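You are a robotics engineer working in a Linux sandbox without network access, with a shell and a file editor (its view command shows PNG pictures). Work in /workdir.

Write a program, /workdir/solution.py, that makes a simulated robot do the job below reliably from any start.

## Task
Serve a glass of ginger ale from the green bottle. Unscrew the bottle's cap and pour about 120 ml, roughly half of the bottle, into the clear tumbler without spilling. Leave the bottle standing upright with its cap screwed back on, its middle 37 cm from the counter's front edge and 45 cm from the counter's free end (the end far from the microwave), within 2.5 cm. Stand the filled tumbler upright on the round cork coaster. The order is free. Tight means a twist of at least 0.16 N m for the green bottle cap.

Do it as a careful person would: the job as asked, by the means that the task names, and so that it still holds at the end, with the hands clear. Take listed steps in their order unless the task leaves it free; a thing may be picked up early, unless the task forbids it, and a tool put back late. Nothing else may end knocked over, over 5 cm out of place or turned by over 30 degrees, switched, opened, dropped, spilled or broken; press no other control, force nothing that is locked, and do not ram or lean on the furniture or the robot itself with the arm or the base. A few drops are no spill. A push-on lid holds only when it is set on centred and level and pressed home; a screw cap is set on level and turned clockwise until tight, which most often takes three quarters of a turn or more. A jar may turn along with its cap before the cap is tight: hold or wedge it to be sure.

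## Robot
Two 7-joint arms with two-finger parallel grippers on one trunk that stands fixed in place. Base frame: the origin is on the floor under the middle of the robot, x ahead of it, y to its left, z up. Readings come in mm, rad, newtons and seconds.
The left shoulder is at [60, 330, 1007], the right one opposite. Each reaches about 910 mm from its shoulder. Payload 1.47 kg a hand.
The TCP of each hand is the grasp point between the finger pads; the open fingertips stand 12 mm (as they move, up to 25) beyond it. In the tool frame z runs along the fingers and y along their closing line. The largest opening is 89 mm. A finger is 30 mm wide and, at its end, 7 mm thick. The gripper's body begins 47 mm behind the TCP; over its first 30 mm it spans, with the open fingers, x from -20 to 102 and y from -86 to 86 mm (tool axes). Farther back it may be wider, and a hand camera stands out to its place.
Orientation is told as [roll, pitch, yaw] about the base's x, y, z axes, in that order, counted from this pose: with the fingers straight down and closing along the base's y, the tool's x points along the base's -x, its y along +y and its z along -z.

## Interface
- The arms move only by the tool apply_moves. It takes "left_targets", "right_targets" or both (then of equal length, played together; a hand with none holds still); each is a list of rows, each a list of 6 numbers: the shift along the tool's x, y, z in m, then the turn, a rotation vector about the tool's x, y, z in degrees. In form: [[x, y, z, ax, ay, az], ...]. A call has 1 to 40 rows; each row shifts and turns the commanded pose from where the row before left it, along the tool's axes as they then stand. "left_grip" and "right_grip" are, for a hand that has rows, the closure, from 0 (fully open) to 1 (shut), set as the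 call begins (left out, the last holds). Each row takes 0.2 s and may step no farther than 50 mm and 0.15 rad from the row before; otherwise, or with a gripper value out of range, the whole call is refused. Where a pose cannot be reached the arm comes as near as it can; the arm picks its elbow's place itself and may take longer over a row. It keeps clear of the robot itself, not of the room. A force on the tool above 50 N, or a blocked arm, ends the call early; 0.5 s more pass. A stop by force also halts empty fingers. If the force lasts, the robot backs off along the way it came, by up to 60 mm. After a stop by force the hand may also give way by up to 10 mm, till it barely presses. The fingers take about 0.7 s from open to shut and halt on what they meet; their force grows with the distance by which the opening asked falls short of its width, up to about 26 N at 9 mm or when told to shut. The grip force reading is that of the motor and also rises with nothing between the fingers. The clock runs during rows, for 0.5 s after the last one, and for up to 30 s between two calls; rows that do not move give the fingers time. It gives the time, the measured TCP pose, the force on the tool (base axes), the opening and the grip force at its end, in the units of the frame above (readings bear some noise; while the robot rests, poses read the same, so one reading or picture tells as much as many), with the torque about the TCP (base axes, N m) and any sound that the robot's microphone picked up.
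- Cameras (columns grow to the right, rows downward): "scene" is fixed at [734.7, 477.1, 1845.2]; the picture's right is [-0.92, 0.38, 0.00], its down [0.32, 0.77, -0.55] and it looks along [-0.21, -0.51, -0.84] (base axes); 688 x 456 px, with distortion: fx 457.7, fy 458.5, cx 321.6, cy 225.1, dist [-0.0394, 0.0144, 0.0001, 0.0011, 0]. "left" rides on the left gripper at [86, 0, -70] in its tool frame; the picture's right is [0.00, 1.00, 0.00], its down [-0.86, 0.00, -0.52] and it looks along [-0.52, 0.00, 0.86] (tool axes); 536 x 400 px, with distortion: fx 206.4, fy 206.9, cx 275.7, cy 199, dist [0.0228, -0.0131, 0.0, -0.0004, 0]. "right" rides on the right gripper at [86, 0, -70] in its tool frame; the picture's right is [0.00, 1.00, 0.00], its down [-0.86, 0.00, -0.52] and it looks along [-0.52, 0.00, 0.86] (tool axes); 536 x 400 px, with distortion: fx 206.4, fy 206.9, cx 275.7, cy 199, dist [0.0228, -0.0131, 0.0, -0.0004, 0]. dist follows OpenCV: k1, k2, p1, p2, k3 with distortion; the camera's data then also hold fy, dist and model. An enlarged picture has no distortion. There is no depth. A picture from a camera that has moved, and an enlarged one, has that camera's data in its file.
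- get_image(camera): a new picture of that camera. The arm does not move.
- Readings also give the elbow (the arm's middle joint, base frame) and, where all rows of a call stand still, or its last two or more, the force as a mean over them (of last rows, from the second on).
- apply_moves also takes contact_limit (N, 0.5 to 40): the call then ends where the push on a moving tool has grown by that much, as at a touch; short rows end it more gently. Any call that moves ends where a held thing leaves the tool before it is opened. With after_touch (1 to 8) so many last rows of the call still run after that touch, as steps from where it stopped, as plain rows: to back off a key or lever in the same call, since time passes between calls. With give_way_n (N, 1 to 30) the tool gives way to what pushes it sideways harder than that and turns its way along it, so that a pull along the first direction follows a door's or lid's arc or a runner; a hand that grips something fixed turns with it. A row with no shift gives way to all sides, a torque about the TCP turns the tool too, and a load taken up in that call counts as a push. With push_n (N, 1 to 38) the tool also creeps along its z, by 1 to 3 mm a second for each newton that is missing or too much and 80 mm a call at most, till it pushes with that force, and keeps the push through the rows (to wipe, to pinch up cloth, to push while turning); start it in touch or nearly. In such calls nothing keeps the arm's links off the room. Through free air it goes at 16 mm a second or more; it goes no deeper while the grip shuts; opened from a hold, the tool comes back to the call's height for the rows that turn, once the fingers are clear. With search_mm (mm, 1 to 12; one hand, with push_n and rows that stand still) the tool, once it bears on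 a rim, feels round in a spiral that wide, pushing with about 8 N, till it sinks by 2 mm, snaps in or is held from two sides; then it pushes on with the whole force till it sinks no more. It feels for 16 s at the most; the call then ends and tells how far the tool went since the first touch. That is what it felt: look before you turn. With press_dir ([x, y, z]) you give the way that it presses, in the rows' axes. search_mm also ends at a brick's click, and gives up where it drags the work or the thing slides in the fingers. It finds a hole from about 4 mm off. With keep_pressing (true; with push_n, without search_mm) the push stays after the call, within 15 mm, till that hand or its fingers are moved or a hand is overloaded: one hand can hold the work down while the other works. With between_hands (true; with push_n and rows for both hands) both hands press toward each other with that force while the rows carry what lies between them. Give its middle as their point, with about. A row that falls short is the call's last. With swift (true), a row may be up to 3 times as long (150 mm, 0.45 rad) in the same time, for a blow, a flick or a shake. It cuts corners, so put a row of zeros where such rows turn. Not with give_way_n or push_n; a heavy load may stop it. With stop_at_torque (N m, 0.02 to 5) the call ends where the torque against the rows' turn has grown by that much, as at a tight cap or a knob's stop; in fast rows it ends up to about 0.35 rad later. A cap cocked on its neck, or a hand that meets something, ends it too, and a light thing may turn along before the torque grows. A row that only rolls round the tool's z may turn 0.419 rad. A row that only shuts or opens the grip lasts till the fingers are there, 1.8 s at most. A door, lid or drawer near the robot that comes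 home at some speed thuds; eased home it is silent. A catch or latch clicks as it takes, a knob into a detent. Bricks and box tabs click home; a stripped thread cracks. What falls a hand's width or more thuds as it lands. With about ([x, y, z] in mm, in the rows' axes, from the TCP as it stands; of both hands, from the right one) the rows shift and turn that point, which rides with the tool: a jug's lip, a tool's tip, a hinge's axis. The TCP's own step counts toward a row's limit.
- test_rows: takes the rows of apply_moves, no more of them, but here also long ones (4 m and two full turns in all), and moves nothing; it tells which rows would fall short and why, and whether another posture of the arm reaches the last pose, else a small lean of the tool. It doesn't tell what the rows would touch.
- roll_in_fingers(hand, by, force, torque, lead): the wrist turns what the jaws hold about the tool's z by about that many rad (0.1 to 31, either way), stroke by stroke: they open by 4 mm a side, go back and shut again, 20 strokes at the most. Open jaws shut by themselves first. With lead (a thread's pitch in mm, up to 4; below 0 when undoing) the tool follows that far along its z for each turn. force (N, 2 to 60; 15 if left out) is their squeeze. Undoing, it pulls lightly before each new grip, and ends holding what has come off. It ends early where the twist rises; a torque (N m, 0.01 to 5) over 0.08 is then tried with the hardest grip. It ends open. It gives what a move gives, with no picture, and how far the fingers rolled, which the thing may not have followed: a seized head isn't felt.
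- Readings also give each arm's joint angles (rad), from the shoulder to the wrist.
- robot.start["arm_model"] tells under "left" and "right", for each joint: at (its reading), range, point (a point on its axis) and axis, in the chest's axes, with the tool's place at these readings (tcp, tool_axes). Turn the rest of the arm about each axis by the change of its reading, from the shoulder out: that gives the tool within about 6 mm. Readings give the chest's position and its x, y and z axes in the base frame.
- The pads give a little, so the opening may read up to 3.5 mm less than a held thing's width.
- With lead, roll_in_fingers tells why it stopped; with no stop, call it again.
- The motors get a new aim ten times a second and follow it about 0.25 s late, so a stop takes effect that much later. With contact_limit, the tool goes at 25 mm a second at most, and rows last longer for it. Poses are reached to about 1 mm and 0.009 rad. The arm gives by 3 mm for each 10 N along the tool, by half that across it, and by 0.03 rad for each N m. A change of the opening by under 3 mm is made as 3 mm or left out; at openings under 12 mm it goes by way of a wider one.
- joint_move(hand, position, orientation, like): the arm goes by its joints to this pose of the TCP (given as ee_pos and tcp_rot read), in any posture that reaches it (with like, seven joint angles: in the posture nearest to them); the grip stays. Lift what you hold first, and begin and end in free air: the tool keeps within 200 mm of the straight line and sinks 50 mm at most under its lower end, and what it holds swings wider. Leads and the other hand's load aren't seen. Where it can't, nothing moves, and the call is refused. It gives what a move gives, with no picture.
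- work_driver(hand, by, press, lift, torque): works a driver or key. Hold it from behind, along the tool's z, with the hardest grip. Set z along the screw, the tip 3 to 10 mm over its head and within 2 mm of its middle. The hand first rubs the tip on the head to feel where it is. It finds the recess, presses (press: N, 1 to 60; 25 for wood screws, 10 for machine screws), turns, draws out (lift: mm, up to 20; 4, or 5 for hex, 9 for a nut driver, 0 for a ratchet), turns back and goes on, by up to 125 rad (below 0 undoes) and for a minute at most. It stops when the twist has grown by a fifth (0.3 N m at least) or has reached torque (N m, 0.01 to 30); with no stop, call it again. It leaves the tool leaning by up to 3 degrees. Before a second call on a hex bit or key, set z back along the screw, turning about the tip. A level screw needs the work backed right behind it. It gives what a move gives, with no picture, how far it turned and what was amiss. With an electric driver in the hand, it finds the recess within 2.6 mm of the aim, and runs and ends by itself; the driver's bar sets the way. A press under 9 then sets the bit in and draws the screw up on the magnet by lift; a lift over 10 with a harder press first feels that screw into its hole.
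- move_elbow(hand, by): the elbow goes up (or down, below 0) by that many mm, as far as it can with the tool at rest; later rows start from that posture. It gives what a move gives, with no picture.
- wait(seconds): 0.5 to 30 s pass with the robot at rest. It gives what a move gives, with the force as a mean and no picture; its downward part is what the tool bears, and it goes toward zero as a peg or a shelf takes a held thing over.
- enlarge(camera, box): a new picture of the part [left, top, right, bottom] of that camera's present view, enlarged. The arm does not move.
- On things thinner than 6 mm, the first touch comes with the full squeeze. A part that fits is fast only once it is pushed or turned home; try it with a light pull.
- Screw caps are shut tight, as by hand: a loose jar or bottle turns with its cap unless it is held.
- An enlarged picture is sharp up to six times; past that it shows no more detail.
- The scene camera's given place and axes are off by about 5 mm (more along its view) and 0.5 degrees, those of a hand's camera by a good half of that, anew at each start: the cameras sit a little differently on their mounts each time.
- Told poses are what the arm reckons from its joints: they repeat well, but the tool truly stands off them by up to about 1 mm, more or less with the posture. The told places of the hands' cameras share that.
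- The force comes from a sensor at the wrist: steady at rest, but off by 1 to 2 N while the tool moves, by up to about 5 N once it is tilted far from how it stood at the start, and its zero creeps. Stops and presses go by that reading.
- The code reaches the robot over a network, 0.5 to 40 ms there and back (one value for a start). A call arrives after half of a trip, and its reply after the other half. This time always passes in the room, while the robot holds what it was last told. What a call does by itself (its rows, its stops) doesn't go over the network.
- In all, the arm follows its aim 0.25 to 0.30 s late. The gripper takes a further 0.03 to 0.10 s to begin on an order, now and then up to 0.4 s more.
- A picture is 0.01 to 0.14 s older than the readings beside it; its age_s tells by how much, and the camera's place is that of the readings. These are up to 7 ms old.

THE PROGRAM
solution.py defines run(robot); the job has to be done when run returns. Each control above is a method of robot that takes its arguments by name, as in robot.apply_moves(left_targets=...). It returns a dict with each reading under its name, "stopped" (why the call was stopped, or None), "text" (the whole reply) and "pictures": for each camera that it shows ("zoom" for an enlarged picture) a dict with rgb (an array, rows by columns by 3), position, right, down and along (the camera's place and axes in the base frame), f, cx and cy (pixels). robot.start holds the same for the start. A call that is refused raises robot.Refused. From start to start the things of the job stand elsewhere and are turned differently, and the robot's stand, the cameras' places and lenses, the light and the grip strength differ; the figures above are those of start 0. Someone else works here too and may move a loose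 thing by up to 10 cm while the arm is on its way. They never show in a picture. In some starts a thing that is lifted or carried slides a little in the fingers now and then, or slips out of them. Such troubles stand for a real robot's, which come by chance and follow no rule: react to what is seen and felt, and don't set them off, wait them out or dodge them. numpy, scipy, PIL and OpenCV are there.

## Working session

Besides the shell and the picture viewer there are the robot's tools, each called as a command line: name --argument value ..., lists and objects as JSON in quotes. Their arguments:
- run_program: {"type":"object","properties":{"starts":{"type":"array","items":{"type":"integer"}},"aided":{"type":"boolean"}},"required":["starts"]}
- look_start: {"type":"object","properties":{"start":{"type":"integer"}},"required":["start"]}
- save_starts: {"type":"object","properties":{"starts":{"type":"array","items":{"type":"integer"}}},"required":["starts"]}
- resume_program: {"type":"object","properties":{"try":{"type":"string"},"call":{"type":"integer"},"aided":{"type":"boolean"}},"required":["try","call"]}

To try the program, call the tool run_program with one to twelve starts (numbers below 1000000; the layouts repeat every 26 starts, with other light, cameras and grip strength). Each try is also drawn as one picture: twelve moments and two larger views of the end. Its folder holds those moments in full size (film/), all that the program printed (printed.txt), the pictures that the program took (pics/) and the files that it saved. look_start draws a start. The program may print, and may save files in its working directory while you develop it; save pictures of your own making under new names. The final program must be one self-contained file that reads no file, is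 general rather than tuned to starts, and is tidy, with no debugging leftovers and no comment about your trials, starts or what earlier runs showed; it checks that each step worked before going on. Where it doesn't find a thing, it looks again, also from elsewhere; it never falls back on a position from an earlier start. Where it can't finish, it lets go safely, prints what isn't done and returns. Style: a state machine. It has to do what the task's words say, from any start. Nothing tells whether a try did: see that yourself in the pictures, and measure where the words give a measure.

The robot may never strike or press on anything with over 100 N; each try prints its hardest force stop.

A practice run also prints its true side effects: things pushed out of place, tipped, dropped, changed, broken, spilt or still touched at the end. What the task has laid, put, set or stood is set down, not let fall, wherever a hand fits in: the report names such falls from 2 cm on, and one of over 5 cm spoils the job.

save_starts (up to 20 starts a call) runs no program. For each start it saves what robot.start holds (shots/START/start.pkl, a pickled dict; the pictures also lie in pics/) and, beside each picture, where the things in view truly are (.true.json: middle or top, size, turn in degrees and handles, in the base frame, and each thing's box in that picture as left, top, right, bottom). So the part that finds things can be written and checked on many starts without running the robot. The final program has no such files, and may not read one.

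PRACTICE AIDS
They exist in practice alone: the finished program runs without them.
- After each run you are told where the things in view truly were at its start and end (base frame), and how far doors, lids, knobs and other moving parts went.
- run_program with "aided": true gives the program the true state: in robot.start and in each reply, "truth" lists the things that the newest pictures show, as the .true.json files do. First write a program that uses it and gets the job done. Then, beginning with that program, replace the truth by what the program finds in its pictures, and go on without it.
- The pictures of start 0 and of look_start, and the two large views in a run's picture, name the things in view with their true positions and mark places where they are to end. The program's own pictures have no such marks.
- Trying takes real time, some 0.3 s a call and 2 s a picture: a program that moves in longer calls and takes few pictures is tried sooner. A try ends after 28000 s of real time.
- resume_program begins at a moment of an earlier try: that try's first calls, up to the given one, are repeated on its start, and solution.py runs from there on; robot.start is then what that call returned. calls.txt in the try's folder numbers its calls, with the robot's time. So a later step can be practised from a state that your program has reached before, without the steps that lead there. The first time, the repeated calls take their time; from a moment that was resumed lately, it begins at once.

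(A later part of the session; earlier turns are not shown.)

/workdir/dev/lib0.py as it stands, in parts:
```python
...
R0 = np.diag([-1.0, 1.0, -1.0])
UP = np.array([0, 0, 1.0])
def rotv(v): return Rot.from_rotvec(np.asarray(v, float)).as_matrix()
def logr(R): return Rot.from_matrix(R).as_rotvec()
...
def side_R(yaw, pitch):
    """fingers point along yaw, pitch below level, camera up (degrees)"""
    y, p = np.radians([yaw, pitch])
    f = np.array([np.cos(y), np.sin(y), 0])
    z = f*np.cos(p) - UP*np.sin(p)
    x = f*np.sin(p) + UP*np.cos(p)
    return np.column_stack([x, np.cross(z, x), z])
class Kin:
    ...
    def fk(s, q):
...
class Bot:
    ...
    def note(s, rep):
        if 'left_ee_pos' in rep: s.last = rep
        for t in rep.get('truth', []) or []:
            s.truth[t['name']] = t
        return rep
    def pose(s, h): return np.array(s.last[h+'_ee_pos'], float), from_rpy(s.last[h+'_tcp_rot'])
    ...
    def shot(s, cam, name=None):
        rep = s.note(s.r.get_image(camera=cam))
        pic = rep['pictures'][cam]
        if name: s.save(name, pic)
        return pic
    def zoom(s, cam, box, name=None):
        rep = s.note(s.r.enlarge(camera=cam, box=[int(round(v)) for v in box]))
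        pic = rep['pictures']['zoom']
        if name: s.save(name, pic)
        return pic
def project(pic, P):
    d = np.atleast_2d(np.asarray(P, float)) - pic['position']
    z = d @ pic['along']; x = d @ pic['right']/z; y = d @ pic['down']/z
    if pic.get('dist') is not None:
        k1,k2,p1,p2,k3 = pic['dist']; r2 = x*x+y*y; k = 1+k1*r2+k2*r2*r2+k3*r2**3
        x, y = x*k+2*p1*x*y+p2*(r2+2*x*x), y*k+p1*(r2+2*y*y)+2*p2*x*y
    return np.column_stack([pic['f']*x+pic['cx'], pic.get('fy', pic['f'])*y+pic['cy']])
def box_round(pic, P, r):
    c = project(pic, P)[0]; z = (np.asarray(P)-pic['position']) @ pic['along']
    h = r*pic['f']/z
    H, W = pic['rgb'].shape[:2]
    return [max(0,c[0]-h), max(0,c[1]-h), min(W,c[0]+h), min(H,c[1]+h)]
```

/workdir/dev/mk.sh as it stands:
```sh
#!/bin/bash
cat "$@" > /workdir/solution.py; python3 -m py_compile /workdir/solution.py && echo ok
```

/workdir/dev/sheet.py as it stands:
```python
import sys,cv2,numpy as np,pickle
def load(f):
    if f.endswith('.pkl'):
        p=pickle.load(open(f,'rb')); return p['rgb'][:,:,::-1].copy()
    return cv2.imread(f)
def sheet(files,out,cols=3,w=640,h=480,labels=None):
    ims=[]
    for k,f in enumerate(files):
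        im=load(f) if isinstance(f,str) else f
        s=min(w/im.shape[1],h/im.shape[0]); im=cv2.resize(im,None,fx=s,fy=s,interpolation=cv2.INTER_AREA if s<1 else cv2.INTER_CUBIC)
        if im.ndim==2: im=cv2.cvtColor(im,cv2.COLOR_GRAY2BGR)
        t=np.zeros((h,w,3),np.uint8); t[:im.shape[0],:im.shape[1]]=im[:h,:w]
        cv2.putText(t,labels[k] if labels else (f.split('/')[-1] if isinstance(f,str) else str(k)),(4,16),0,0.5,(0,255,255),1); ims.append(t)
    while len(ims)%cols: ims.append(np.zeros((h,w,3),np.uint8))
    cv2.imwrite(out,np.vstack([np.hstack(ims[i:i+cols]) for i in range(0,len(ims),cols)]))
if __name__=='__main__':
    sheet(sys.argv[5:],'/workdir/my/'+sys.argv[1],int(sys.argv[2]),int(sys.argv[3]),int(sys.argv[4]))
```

View /workdir/my/a.png

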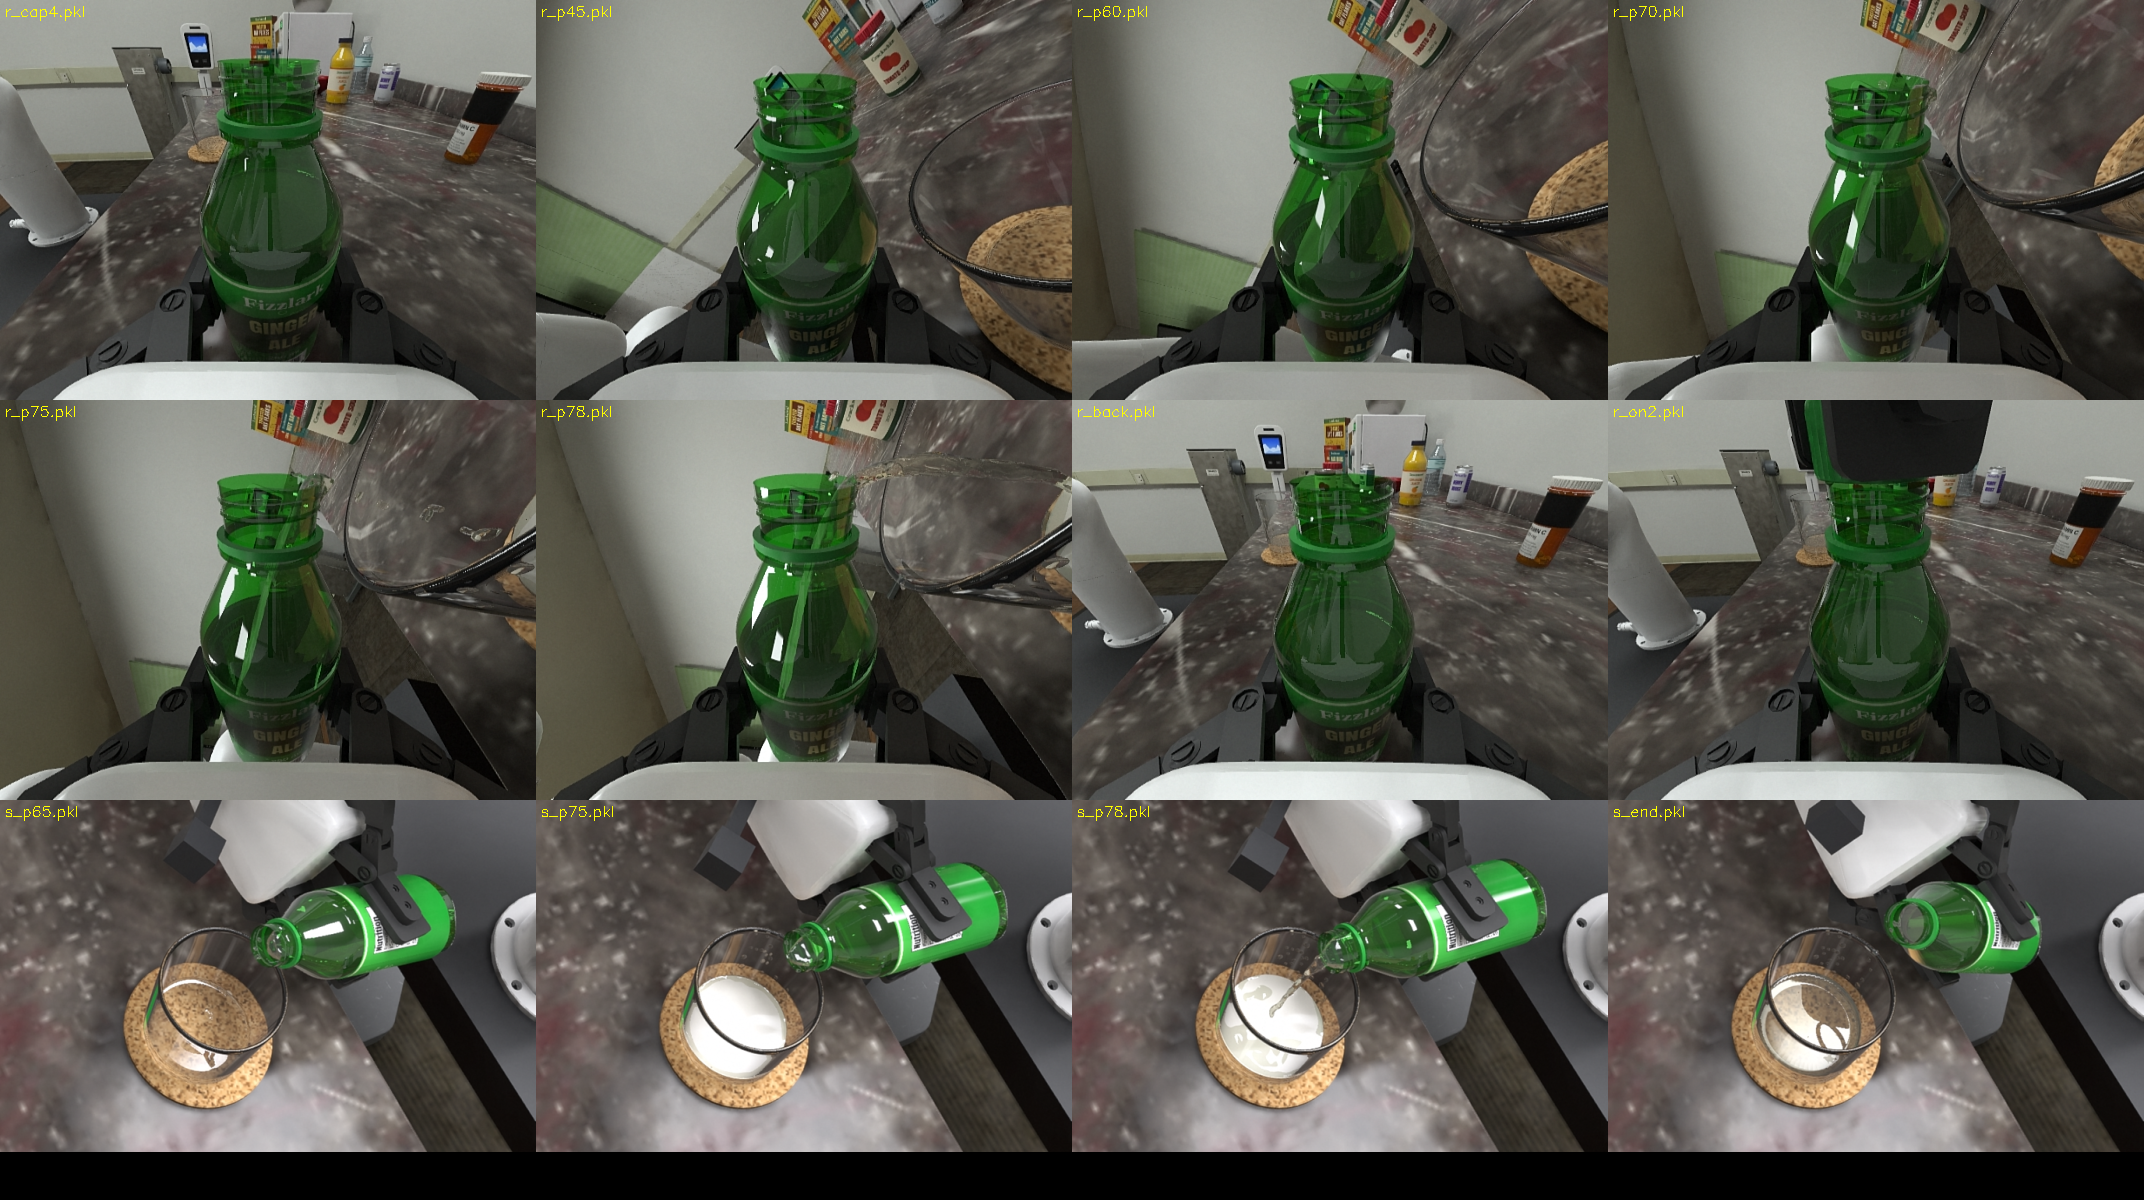

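```bash
cd /workdir/dev; cat > prof.py <<'EOF'
from lib0 import *
from sheet import *
def L(f): return pickle.load(open('../runs/'+f,'rb'))
def ring(im,pic,c,r,s,col=(0,0,255)):
    a=np.linspace(0,2*np.pi,90); P=np.array(c)+np.column_stack([r*np.cos(a),r*np.sin(a),0*a])
    uv=(project(pic,P)+0.5)*s-0.5
    for u,v in uv: cv2.circle(im,(int(round(u)),int(round(v))),1,col,-1)
prof=[(925,25),(930,27),(1012,27),(1025,26),(1035,23),(1045,17.5),(1054,12.5),(1058,14.5),(1062,14.5),(1074,12.5)]
ims=[]
for f,c in [('005_start0/r_cap4.pkl',(520,0.7)),('005_start0/r_cap0.pkl',(520,0.7)),('004_start0/z_scene_b.pkl',(699,-309)),('004_start0/r_pre.pkl',(699,-309))]:
    pic=L(f); s=2; im=cv2.resize(pic['rgb'][:,:,::-1],None,fx=s,fy=s,interpolation=cv2.INTER_CUBIC)
    im=(255*(im/255.)**0.7).astype(np.uint8)
    for z,r in prof: ring(im,pic,(*c,z),r,s)
    ring(im,pic,(*c,1077.5),15,s,(255,0,0))
    ims.append(im)
sheet(ims,'../my/a.png',2,1072,800)
EOF
python3 prof.py
cat > fitik.py <<'EOF'
from lib0 import *
d=pickle.load(open('../shots/0/start.pkl','rb'))
K={h:Kin(d['arm_model'][h],np.array(d['chest position'])) for h in ['left','right']}
def follow(K,q0,q1,W,n=20):
    p0,Ra,_,_=K.fk(np.array(q0)); p1,Rb,_,_=K.fk(np.array(q1)); w=logr(Rb@Ra.T); q=np.array(q0,float)
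    for i in range(1,n+1):
        p=p0+(p1-p0)*i/n; R=rotv(w*i/n)@Ra
        for _ in range(3):
            pp,RR,P,A=K.fk(q); e=np.r_[(p-pp)/1000,logr(R@RR.T)]
            J=np.vstack([np.cross(A,pp-P).T/1000,A.T]); q=q+W*(J.T@np.linalg.solve(J*W@J.T+1e-7*np.eye(6),e))
    return q
cases=[('left',[0.569,0.319,0.066,1.248,-0.023,1.564,1.478],[0.468,0.328,0.204,1.243,-0.07,1.569,0.305]),
('left',[0.36,0.332,0.346,1.251,-0.115,1.564,-0.867],[0.253,0.354,0.492,1.241,-0.171,1.578,-2.03]),
('left',[0.469,0.527,0.286,1.204,-0.143,1.435,-2.402],[0.073,-0.326,0.002,2.231,0.,1.239,-3.07]),
('right',[-0.382,0.44,0.087,1.869,1.686,1.262,-2.321],[-0.086,0.216,0.349,2.192,1.728,1.218,-2.419]),
('right',[-0.517,0.396,0.,1.962,1.58,1.438,-2.351],[-0.382,0.476,0.087,1.869,1.695,1.267,-2.36]),
('right',[-0.518,0.208,-0.002,1.878,1.538,1.45,-2.08],[-0.517,0.396,0.,1.962,1.58,1.438,-2.351]),
('right',[0.386,0.443,0.7,1.878,2.15,0.665,-1.845],[0.293,0.478,0.806,1.895,2.142,0.691,-1.368])]
for h,a,b in cases:
    print(np.array(b), follow(K[h],a,b,np.ones(7))-b)
EOF
python3 fitik.py
```

```text
[ 0.468  0.328  0.204  1.243 -0.07   1.569  0.305] [ 0.002 -0.    -0.002  0.     0.001 -0.    -0.   ]
[ 0.253  0.354  0.492  1.241 -0.171  1.578 -2.03 ] [ 0.001 -0.    -0.001  0.     0.    -0.    -0.   ]
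[ 0.073 -0.326  0.002  2.231  0.     1.239 -3.07 ] [-0.001 -0.     0.001 -0.     0.     0.    -0.   ]
[-0.086  0.216  0.349  2.192  1.728  1.218 -2.419] [-0.007  0.001  0.007 -0.    -0.001 -0.001 -0.   ]
[-0.382  0.476  0.087  1.869  1.695  1.267 -2.36 ] [ 0. -0. -0.  0.  0.  0.  0.]
[-0.517  0.396  0.     1.962  1.58   1.438 -2.351] [-0.002  0.     0.002 -0.    -0.001 -0.001 -0.   ]
[ 0.293  0.478  0.806  1.895  2.142  0.691 -1.368] [ 0.016 -0.008 -0.021  0.001  0.003  0.009  0.006]
```

View /workdir/my/a.png

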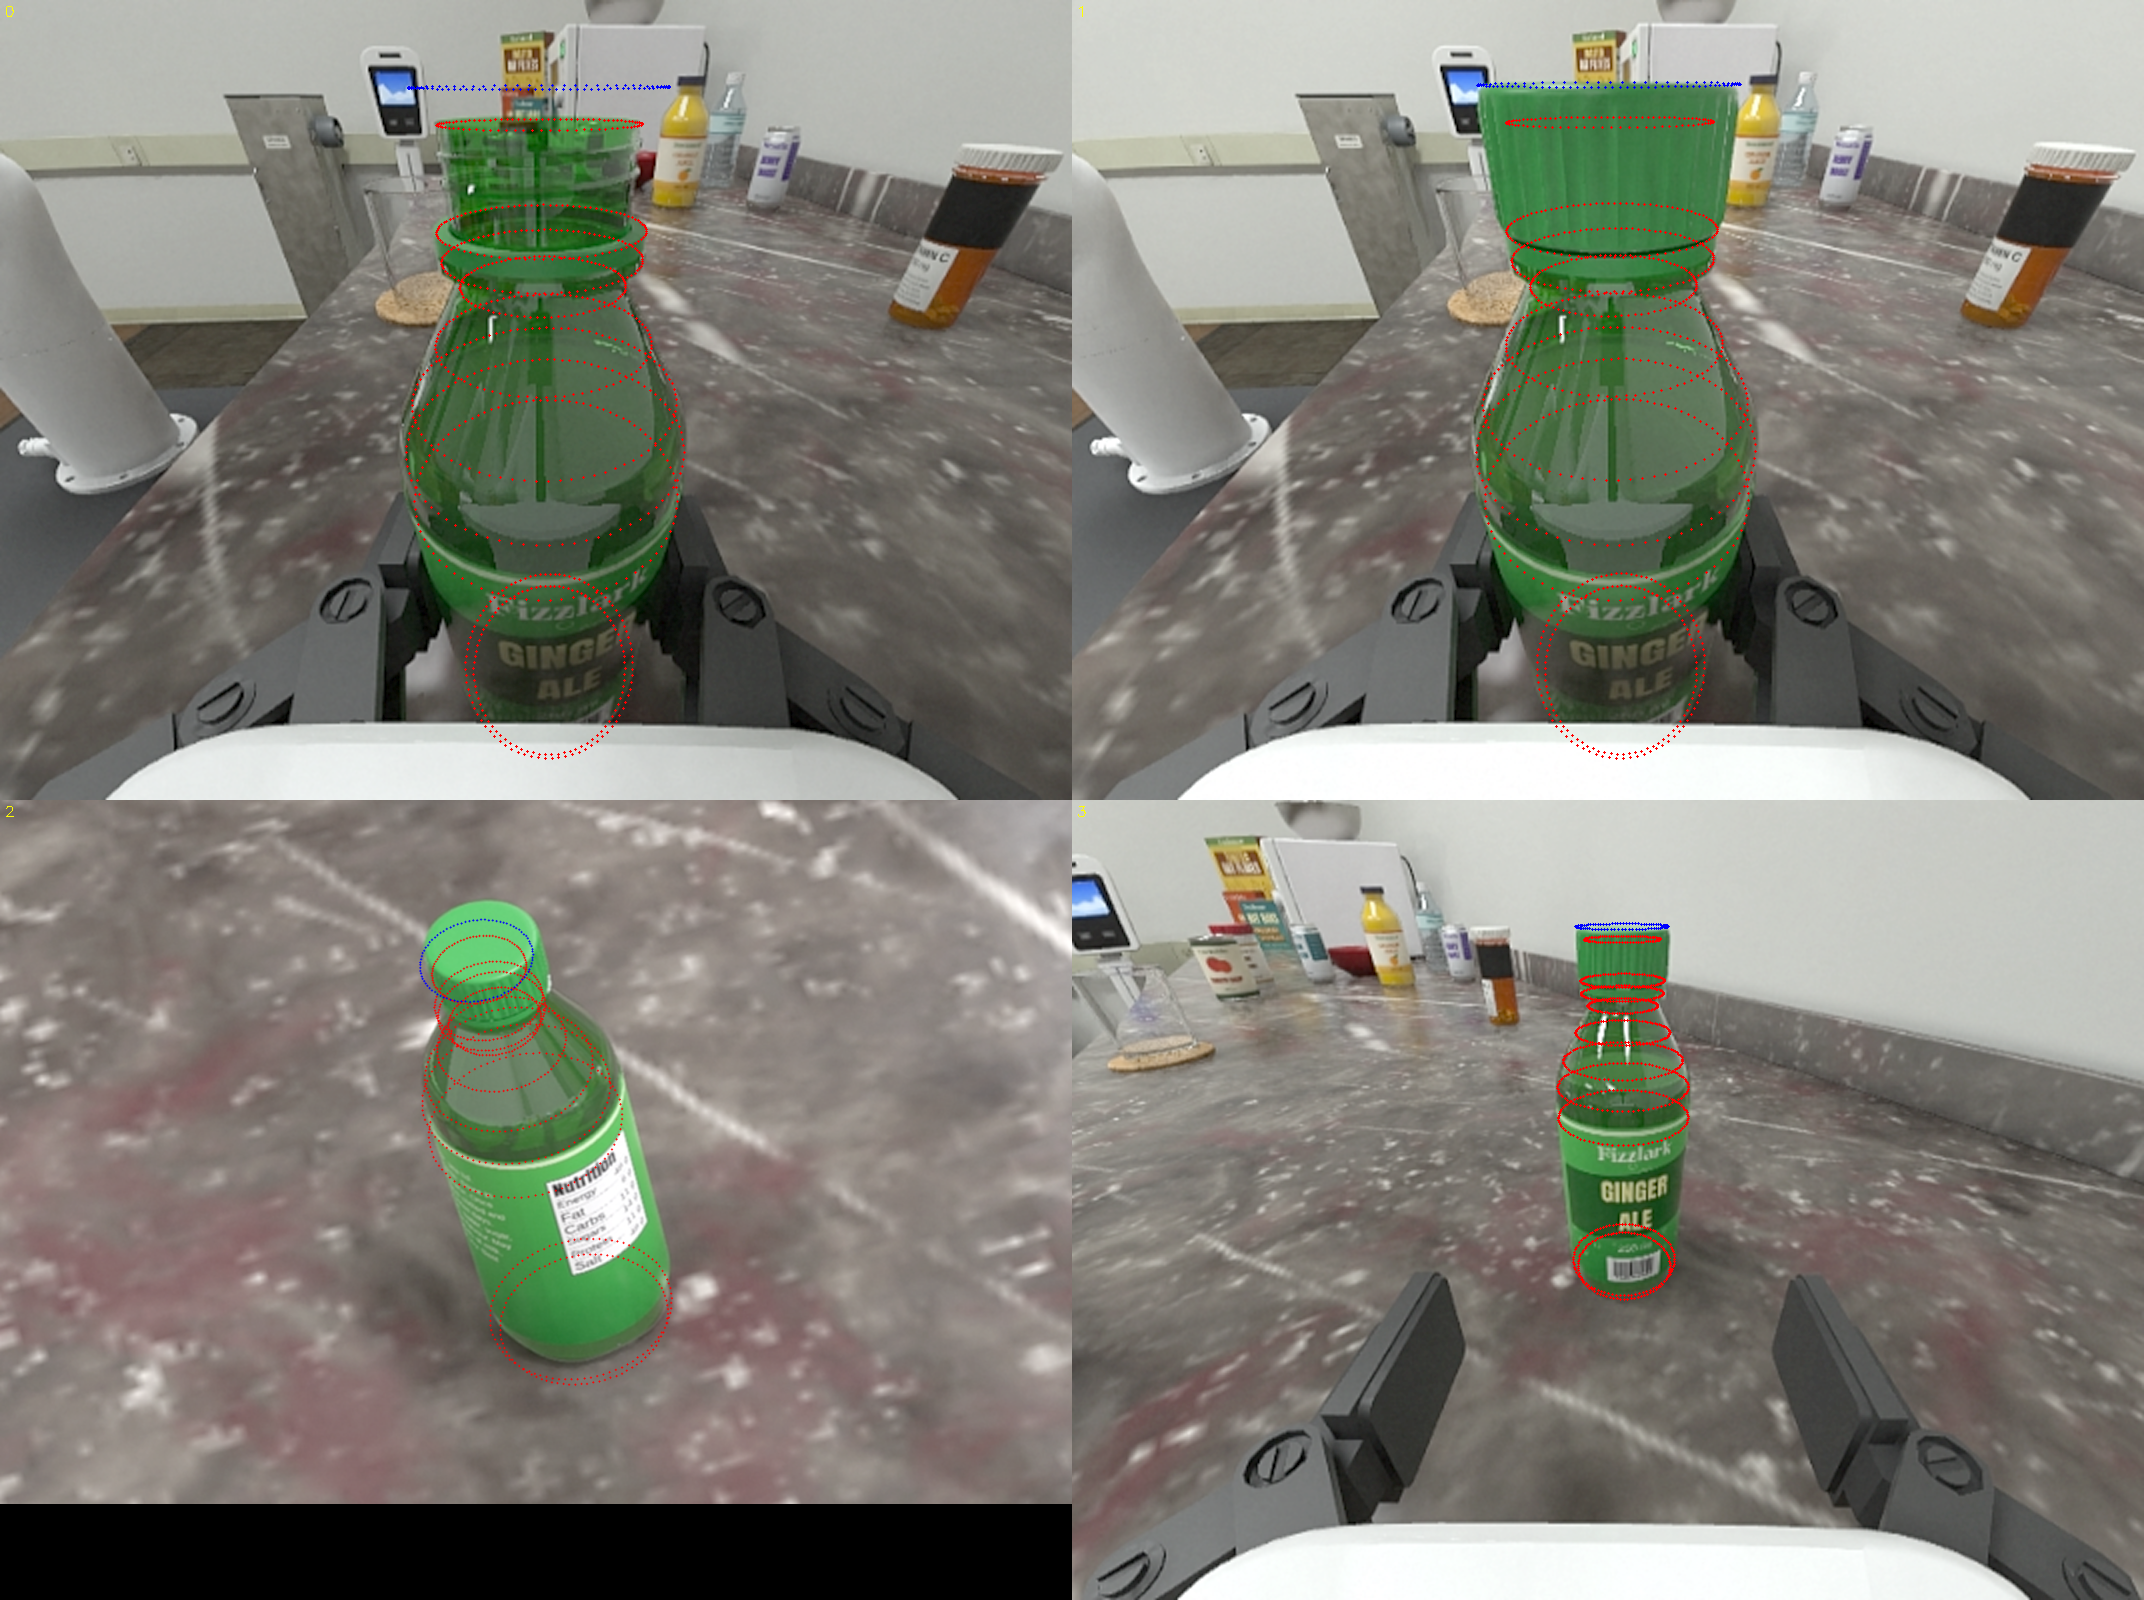

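```bash
cd /workdir/dev; cat > hand.py <<'EOF'
from lib0 import *
from sheet import *
ims=[]
for s,h in [(13,'left'),(5,'left'),(10,'right'),(19,'left'),(25,'left'),(1,'right')]:
    d=pickle.load(open(f'../shots/{s}/start.pkl','rb')); pic=d['pictures']['scene']
    K=Kin(d['arm_model'][h],np.array(d['chest position'])); p,R,P,A=K.fk(K.at)
    k=3; im=cv2.resize(pic['rgb'][:,:,::-1],None,fx=k,fy=k,interpolation=cv2.INTER_CUBIC)
    im=(255*(im/255.)**0.7).astype(np.uint8)
    def box(lo,hi,col):
        C=np.array([[x,y,z] for x in (lo[0],hi[0]) for y in (lo[1],hi[1]) for z in (lo[2],hi[2])])
        uv=((project(pic,p+C@R.T)+.5)*k).astype(int)
        for i in range(8):
            for b in (1,2,4):
                if not i&b: cv2.line(im,tuple(uv[i]),tuple(uv[i|b]),col,1)
    def sph(c,r):
        uv=((project(pic,c)[0]+.5)*k).astype(int); cv2.circle(im,tuple(uv),int(r*pic['f']*k/((c-pic['position'])@pic['along'])),(0,200,0),1)
    box((-30,-52,-150),(30,52,-47),(0,0,255)); box((-55,-22,-135),(-30,22,-85),(255,0,0)); box((72,-14,-105),(106,14,-62),(255,0,0))
    box((-15,44,-25),(15,58,12),(0,255,255)); box((-15,-58,-25),(15,-44,12),(0,255,255))
    for z in (-170,-215,-255): sph(p+z*R[:,2],45)
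    sph(P[4]+55*A[5],48); sph(P[4]-55*A[5],48); sph(P[4],48); sph(P[3],70)
    c=((project(pic,p-110*R[:,2])[0])*k).astype(int)
    x0=np.clip(c[0]-450,0,im.shape[1]-900); y0=np.clip(c[1]-520,0,im.shape[0]-900)
    ims.append(im[y0:y0+900,x0:x0+900])
sheet(ims,'../my/a.png',3,700,700)
EOF
python3 hand.py
```

```text
(no output)
```

View /workdir/my/a.png

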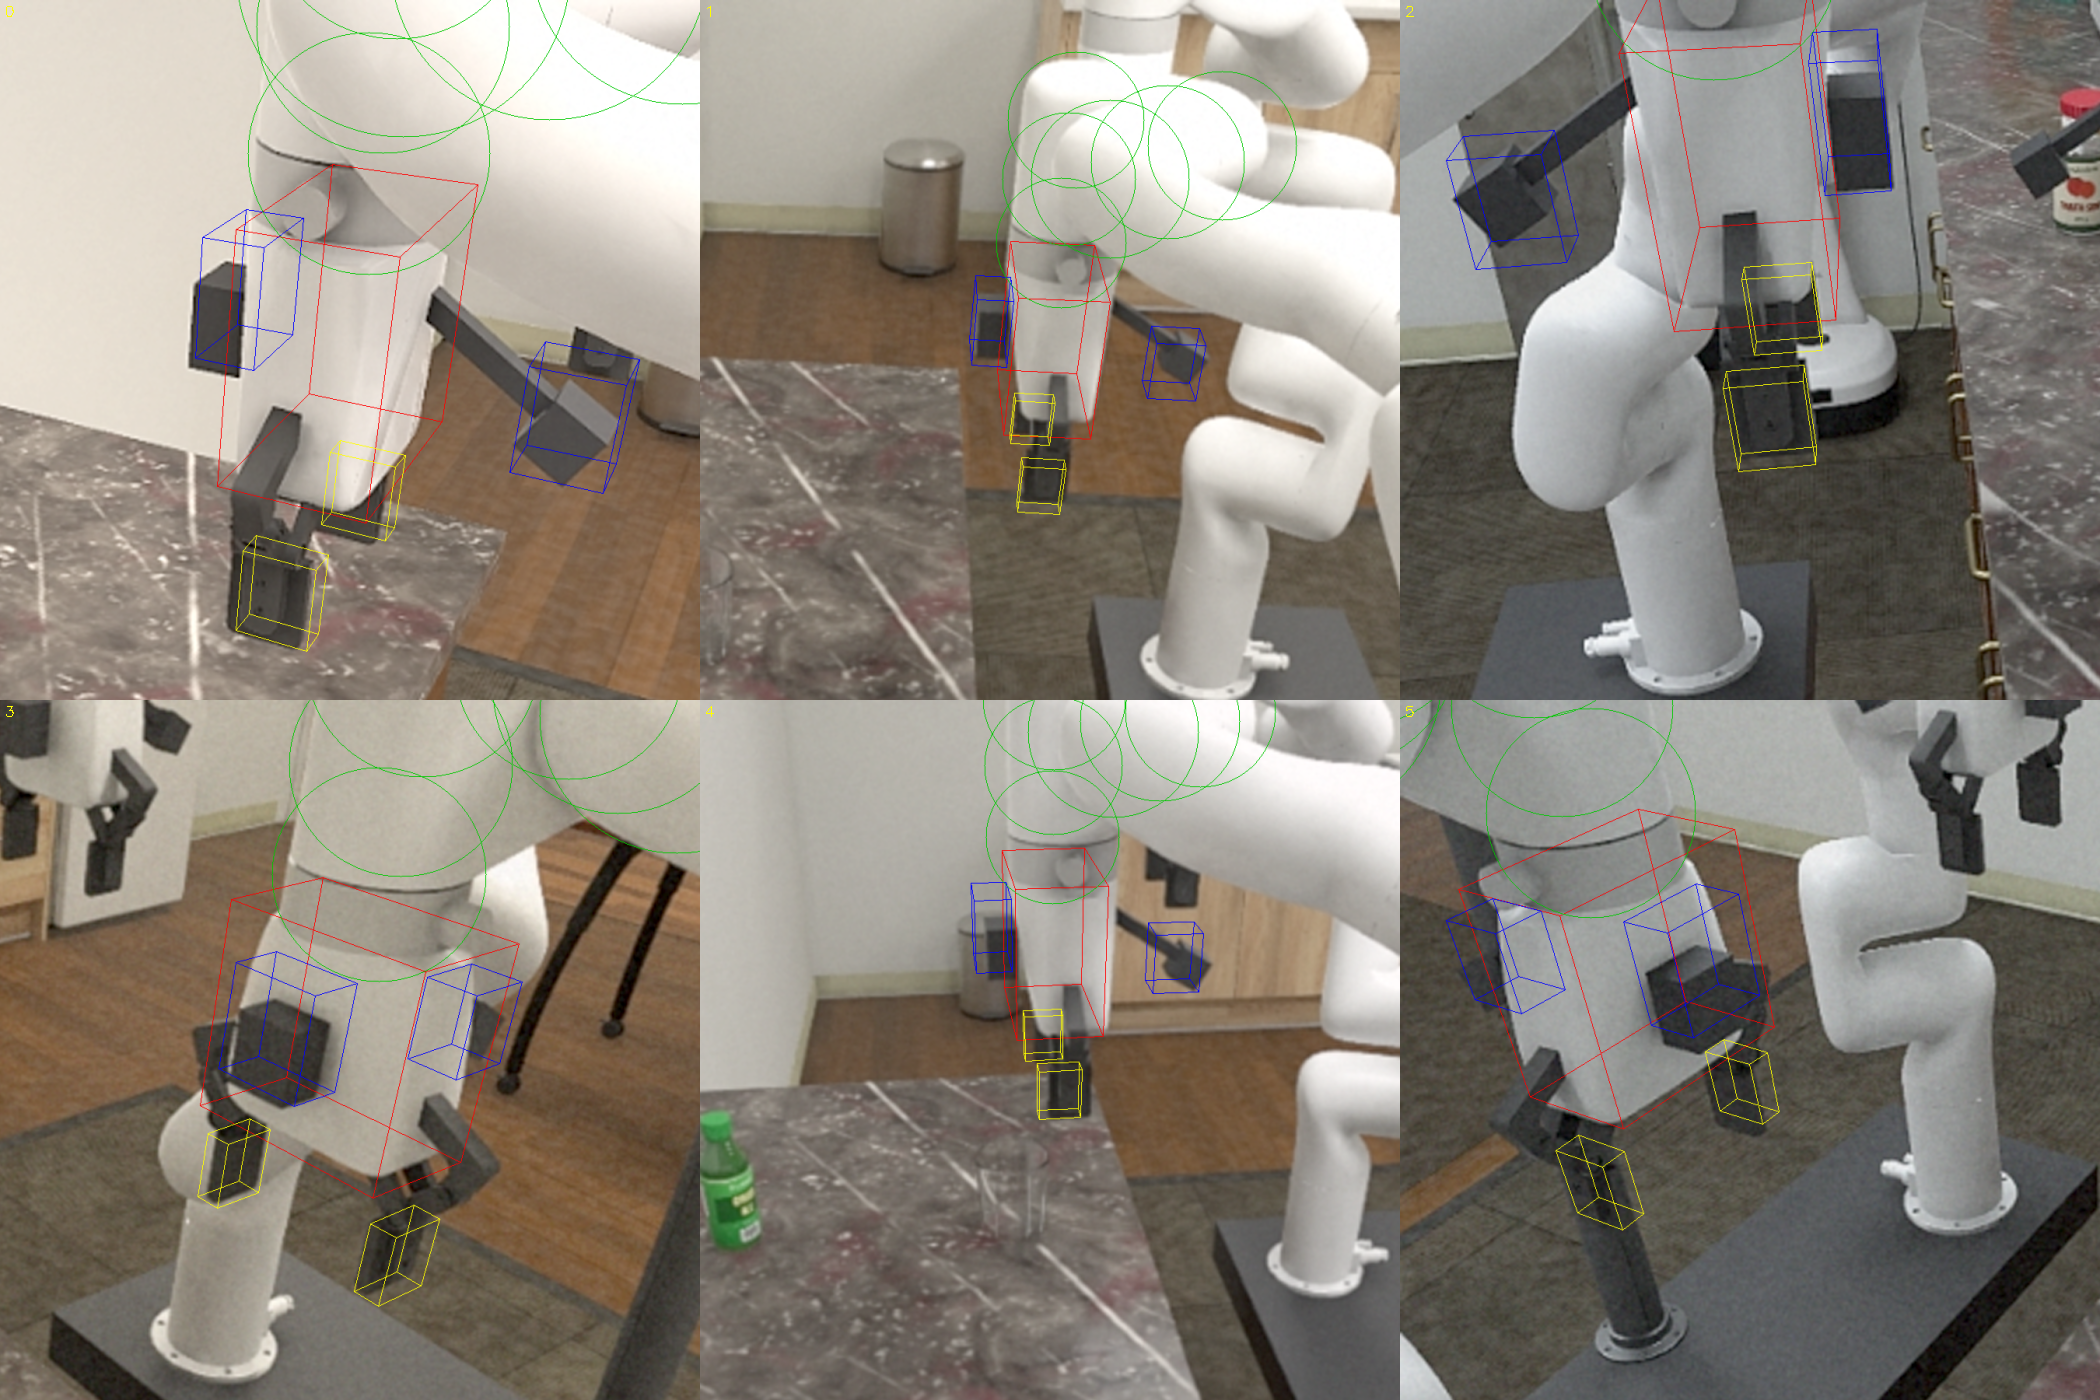

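```bash
cd /workdir/dev; cat > e4.py <<'EOF'

def both(b, rows):
    n = max(len(r) for r in rows.values())
    rep = b.note(b.r.apply_moves(**{h+'_targets': r+[[0]*6]*(n-len(r)) for h, r in rows.items()}))
    print(rep['clock'], rep['stopped'], [l for l in rep['text'].split('\n') if not l.startswith(('left_', 'right_', 'chest', 'clock'))], rep['left_joint angles'], rep['right_joint angles'])
def run(robot):
    t0 = time.time()
    b = Bot(robot)
    pickle.dump(robot.start, open('start.pkl', 'wb'))
    sg = {'left': 1, 'right': -1}
    views = [((400, 250, 1220), 90, 90), ((480, 220, 1190), 180, 90), ((600, 200, 1170), 180, 45)]
    for k, (p, roll, pitch) in enumerate(views):
        rows = {}
        for h in sg:
            P = np.array(p, float)*[1, sg[h], 1] - [0, 50, 0]
            R = rotv(UP*np.radians(roll*sg[h])) @ R0 if pitch == 90 else side_R(0, pitch)
            p0, Ra = b.pose(h)
            if pitch == 90:
                r = b.rows(h, [(P, Ra)], 48, 0.14)
                w = logr(Ra.T @ R)
                r += [[0, 0, 0, 0, 0, float(np.degrees(w[2])/4)]]*4
            else:
                r = b.rows(h, [(P, R)], 48, 0.14)
            rows[h] = r
        both(b, rows)
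        for h in sg: b.shot(h, 'v%d_%s' % (k+1, h))
    pic = b.shot('scene', 'v4_scene')
    G = np.array(b.truth['tumbler']['centre'])
    b.zoom('scene', box_round(pic, G, 100), 'z_scene')
    rep = robot.test_rows(left_targets=[[0]*6]); print(rep)
    print('real', time.time()-t0, time.time())
EOF
./mk.sh lib0.py e4.py
```

```text
ok
```

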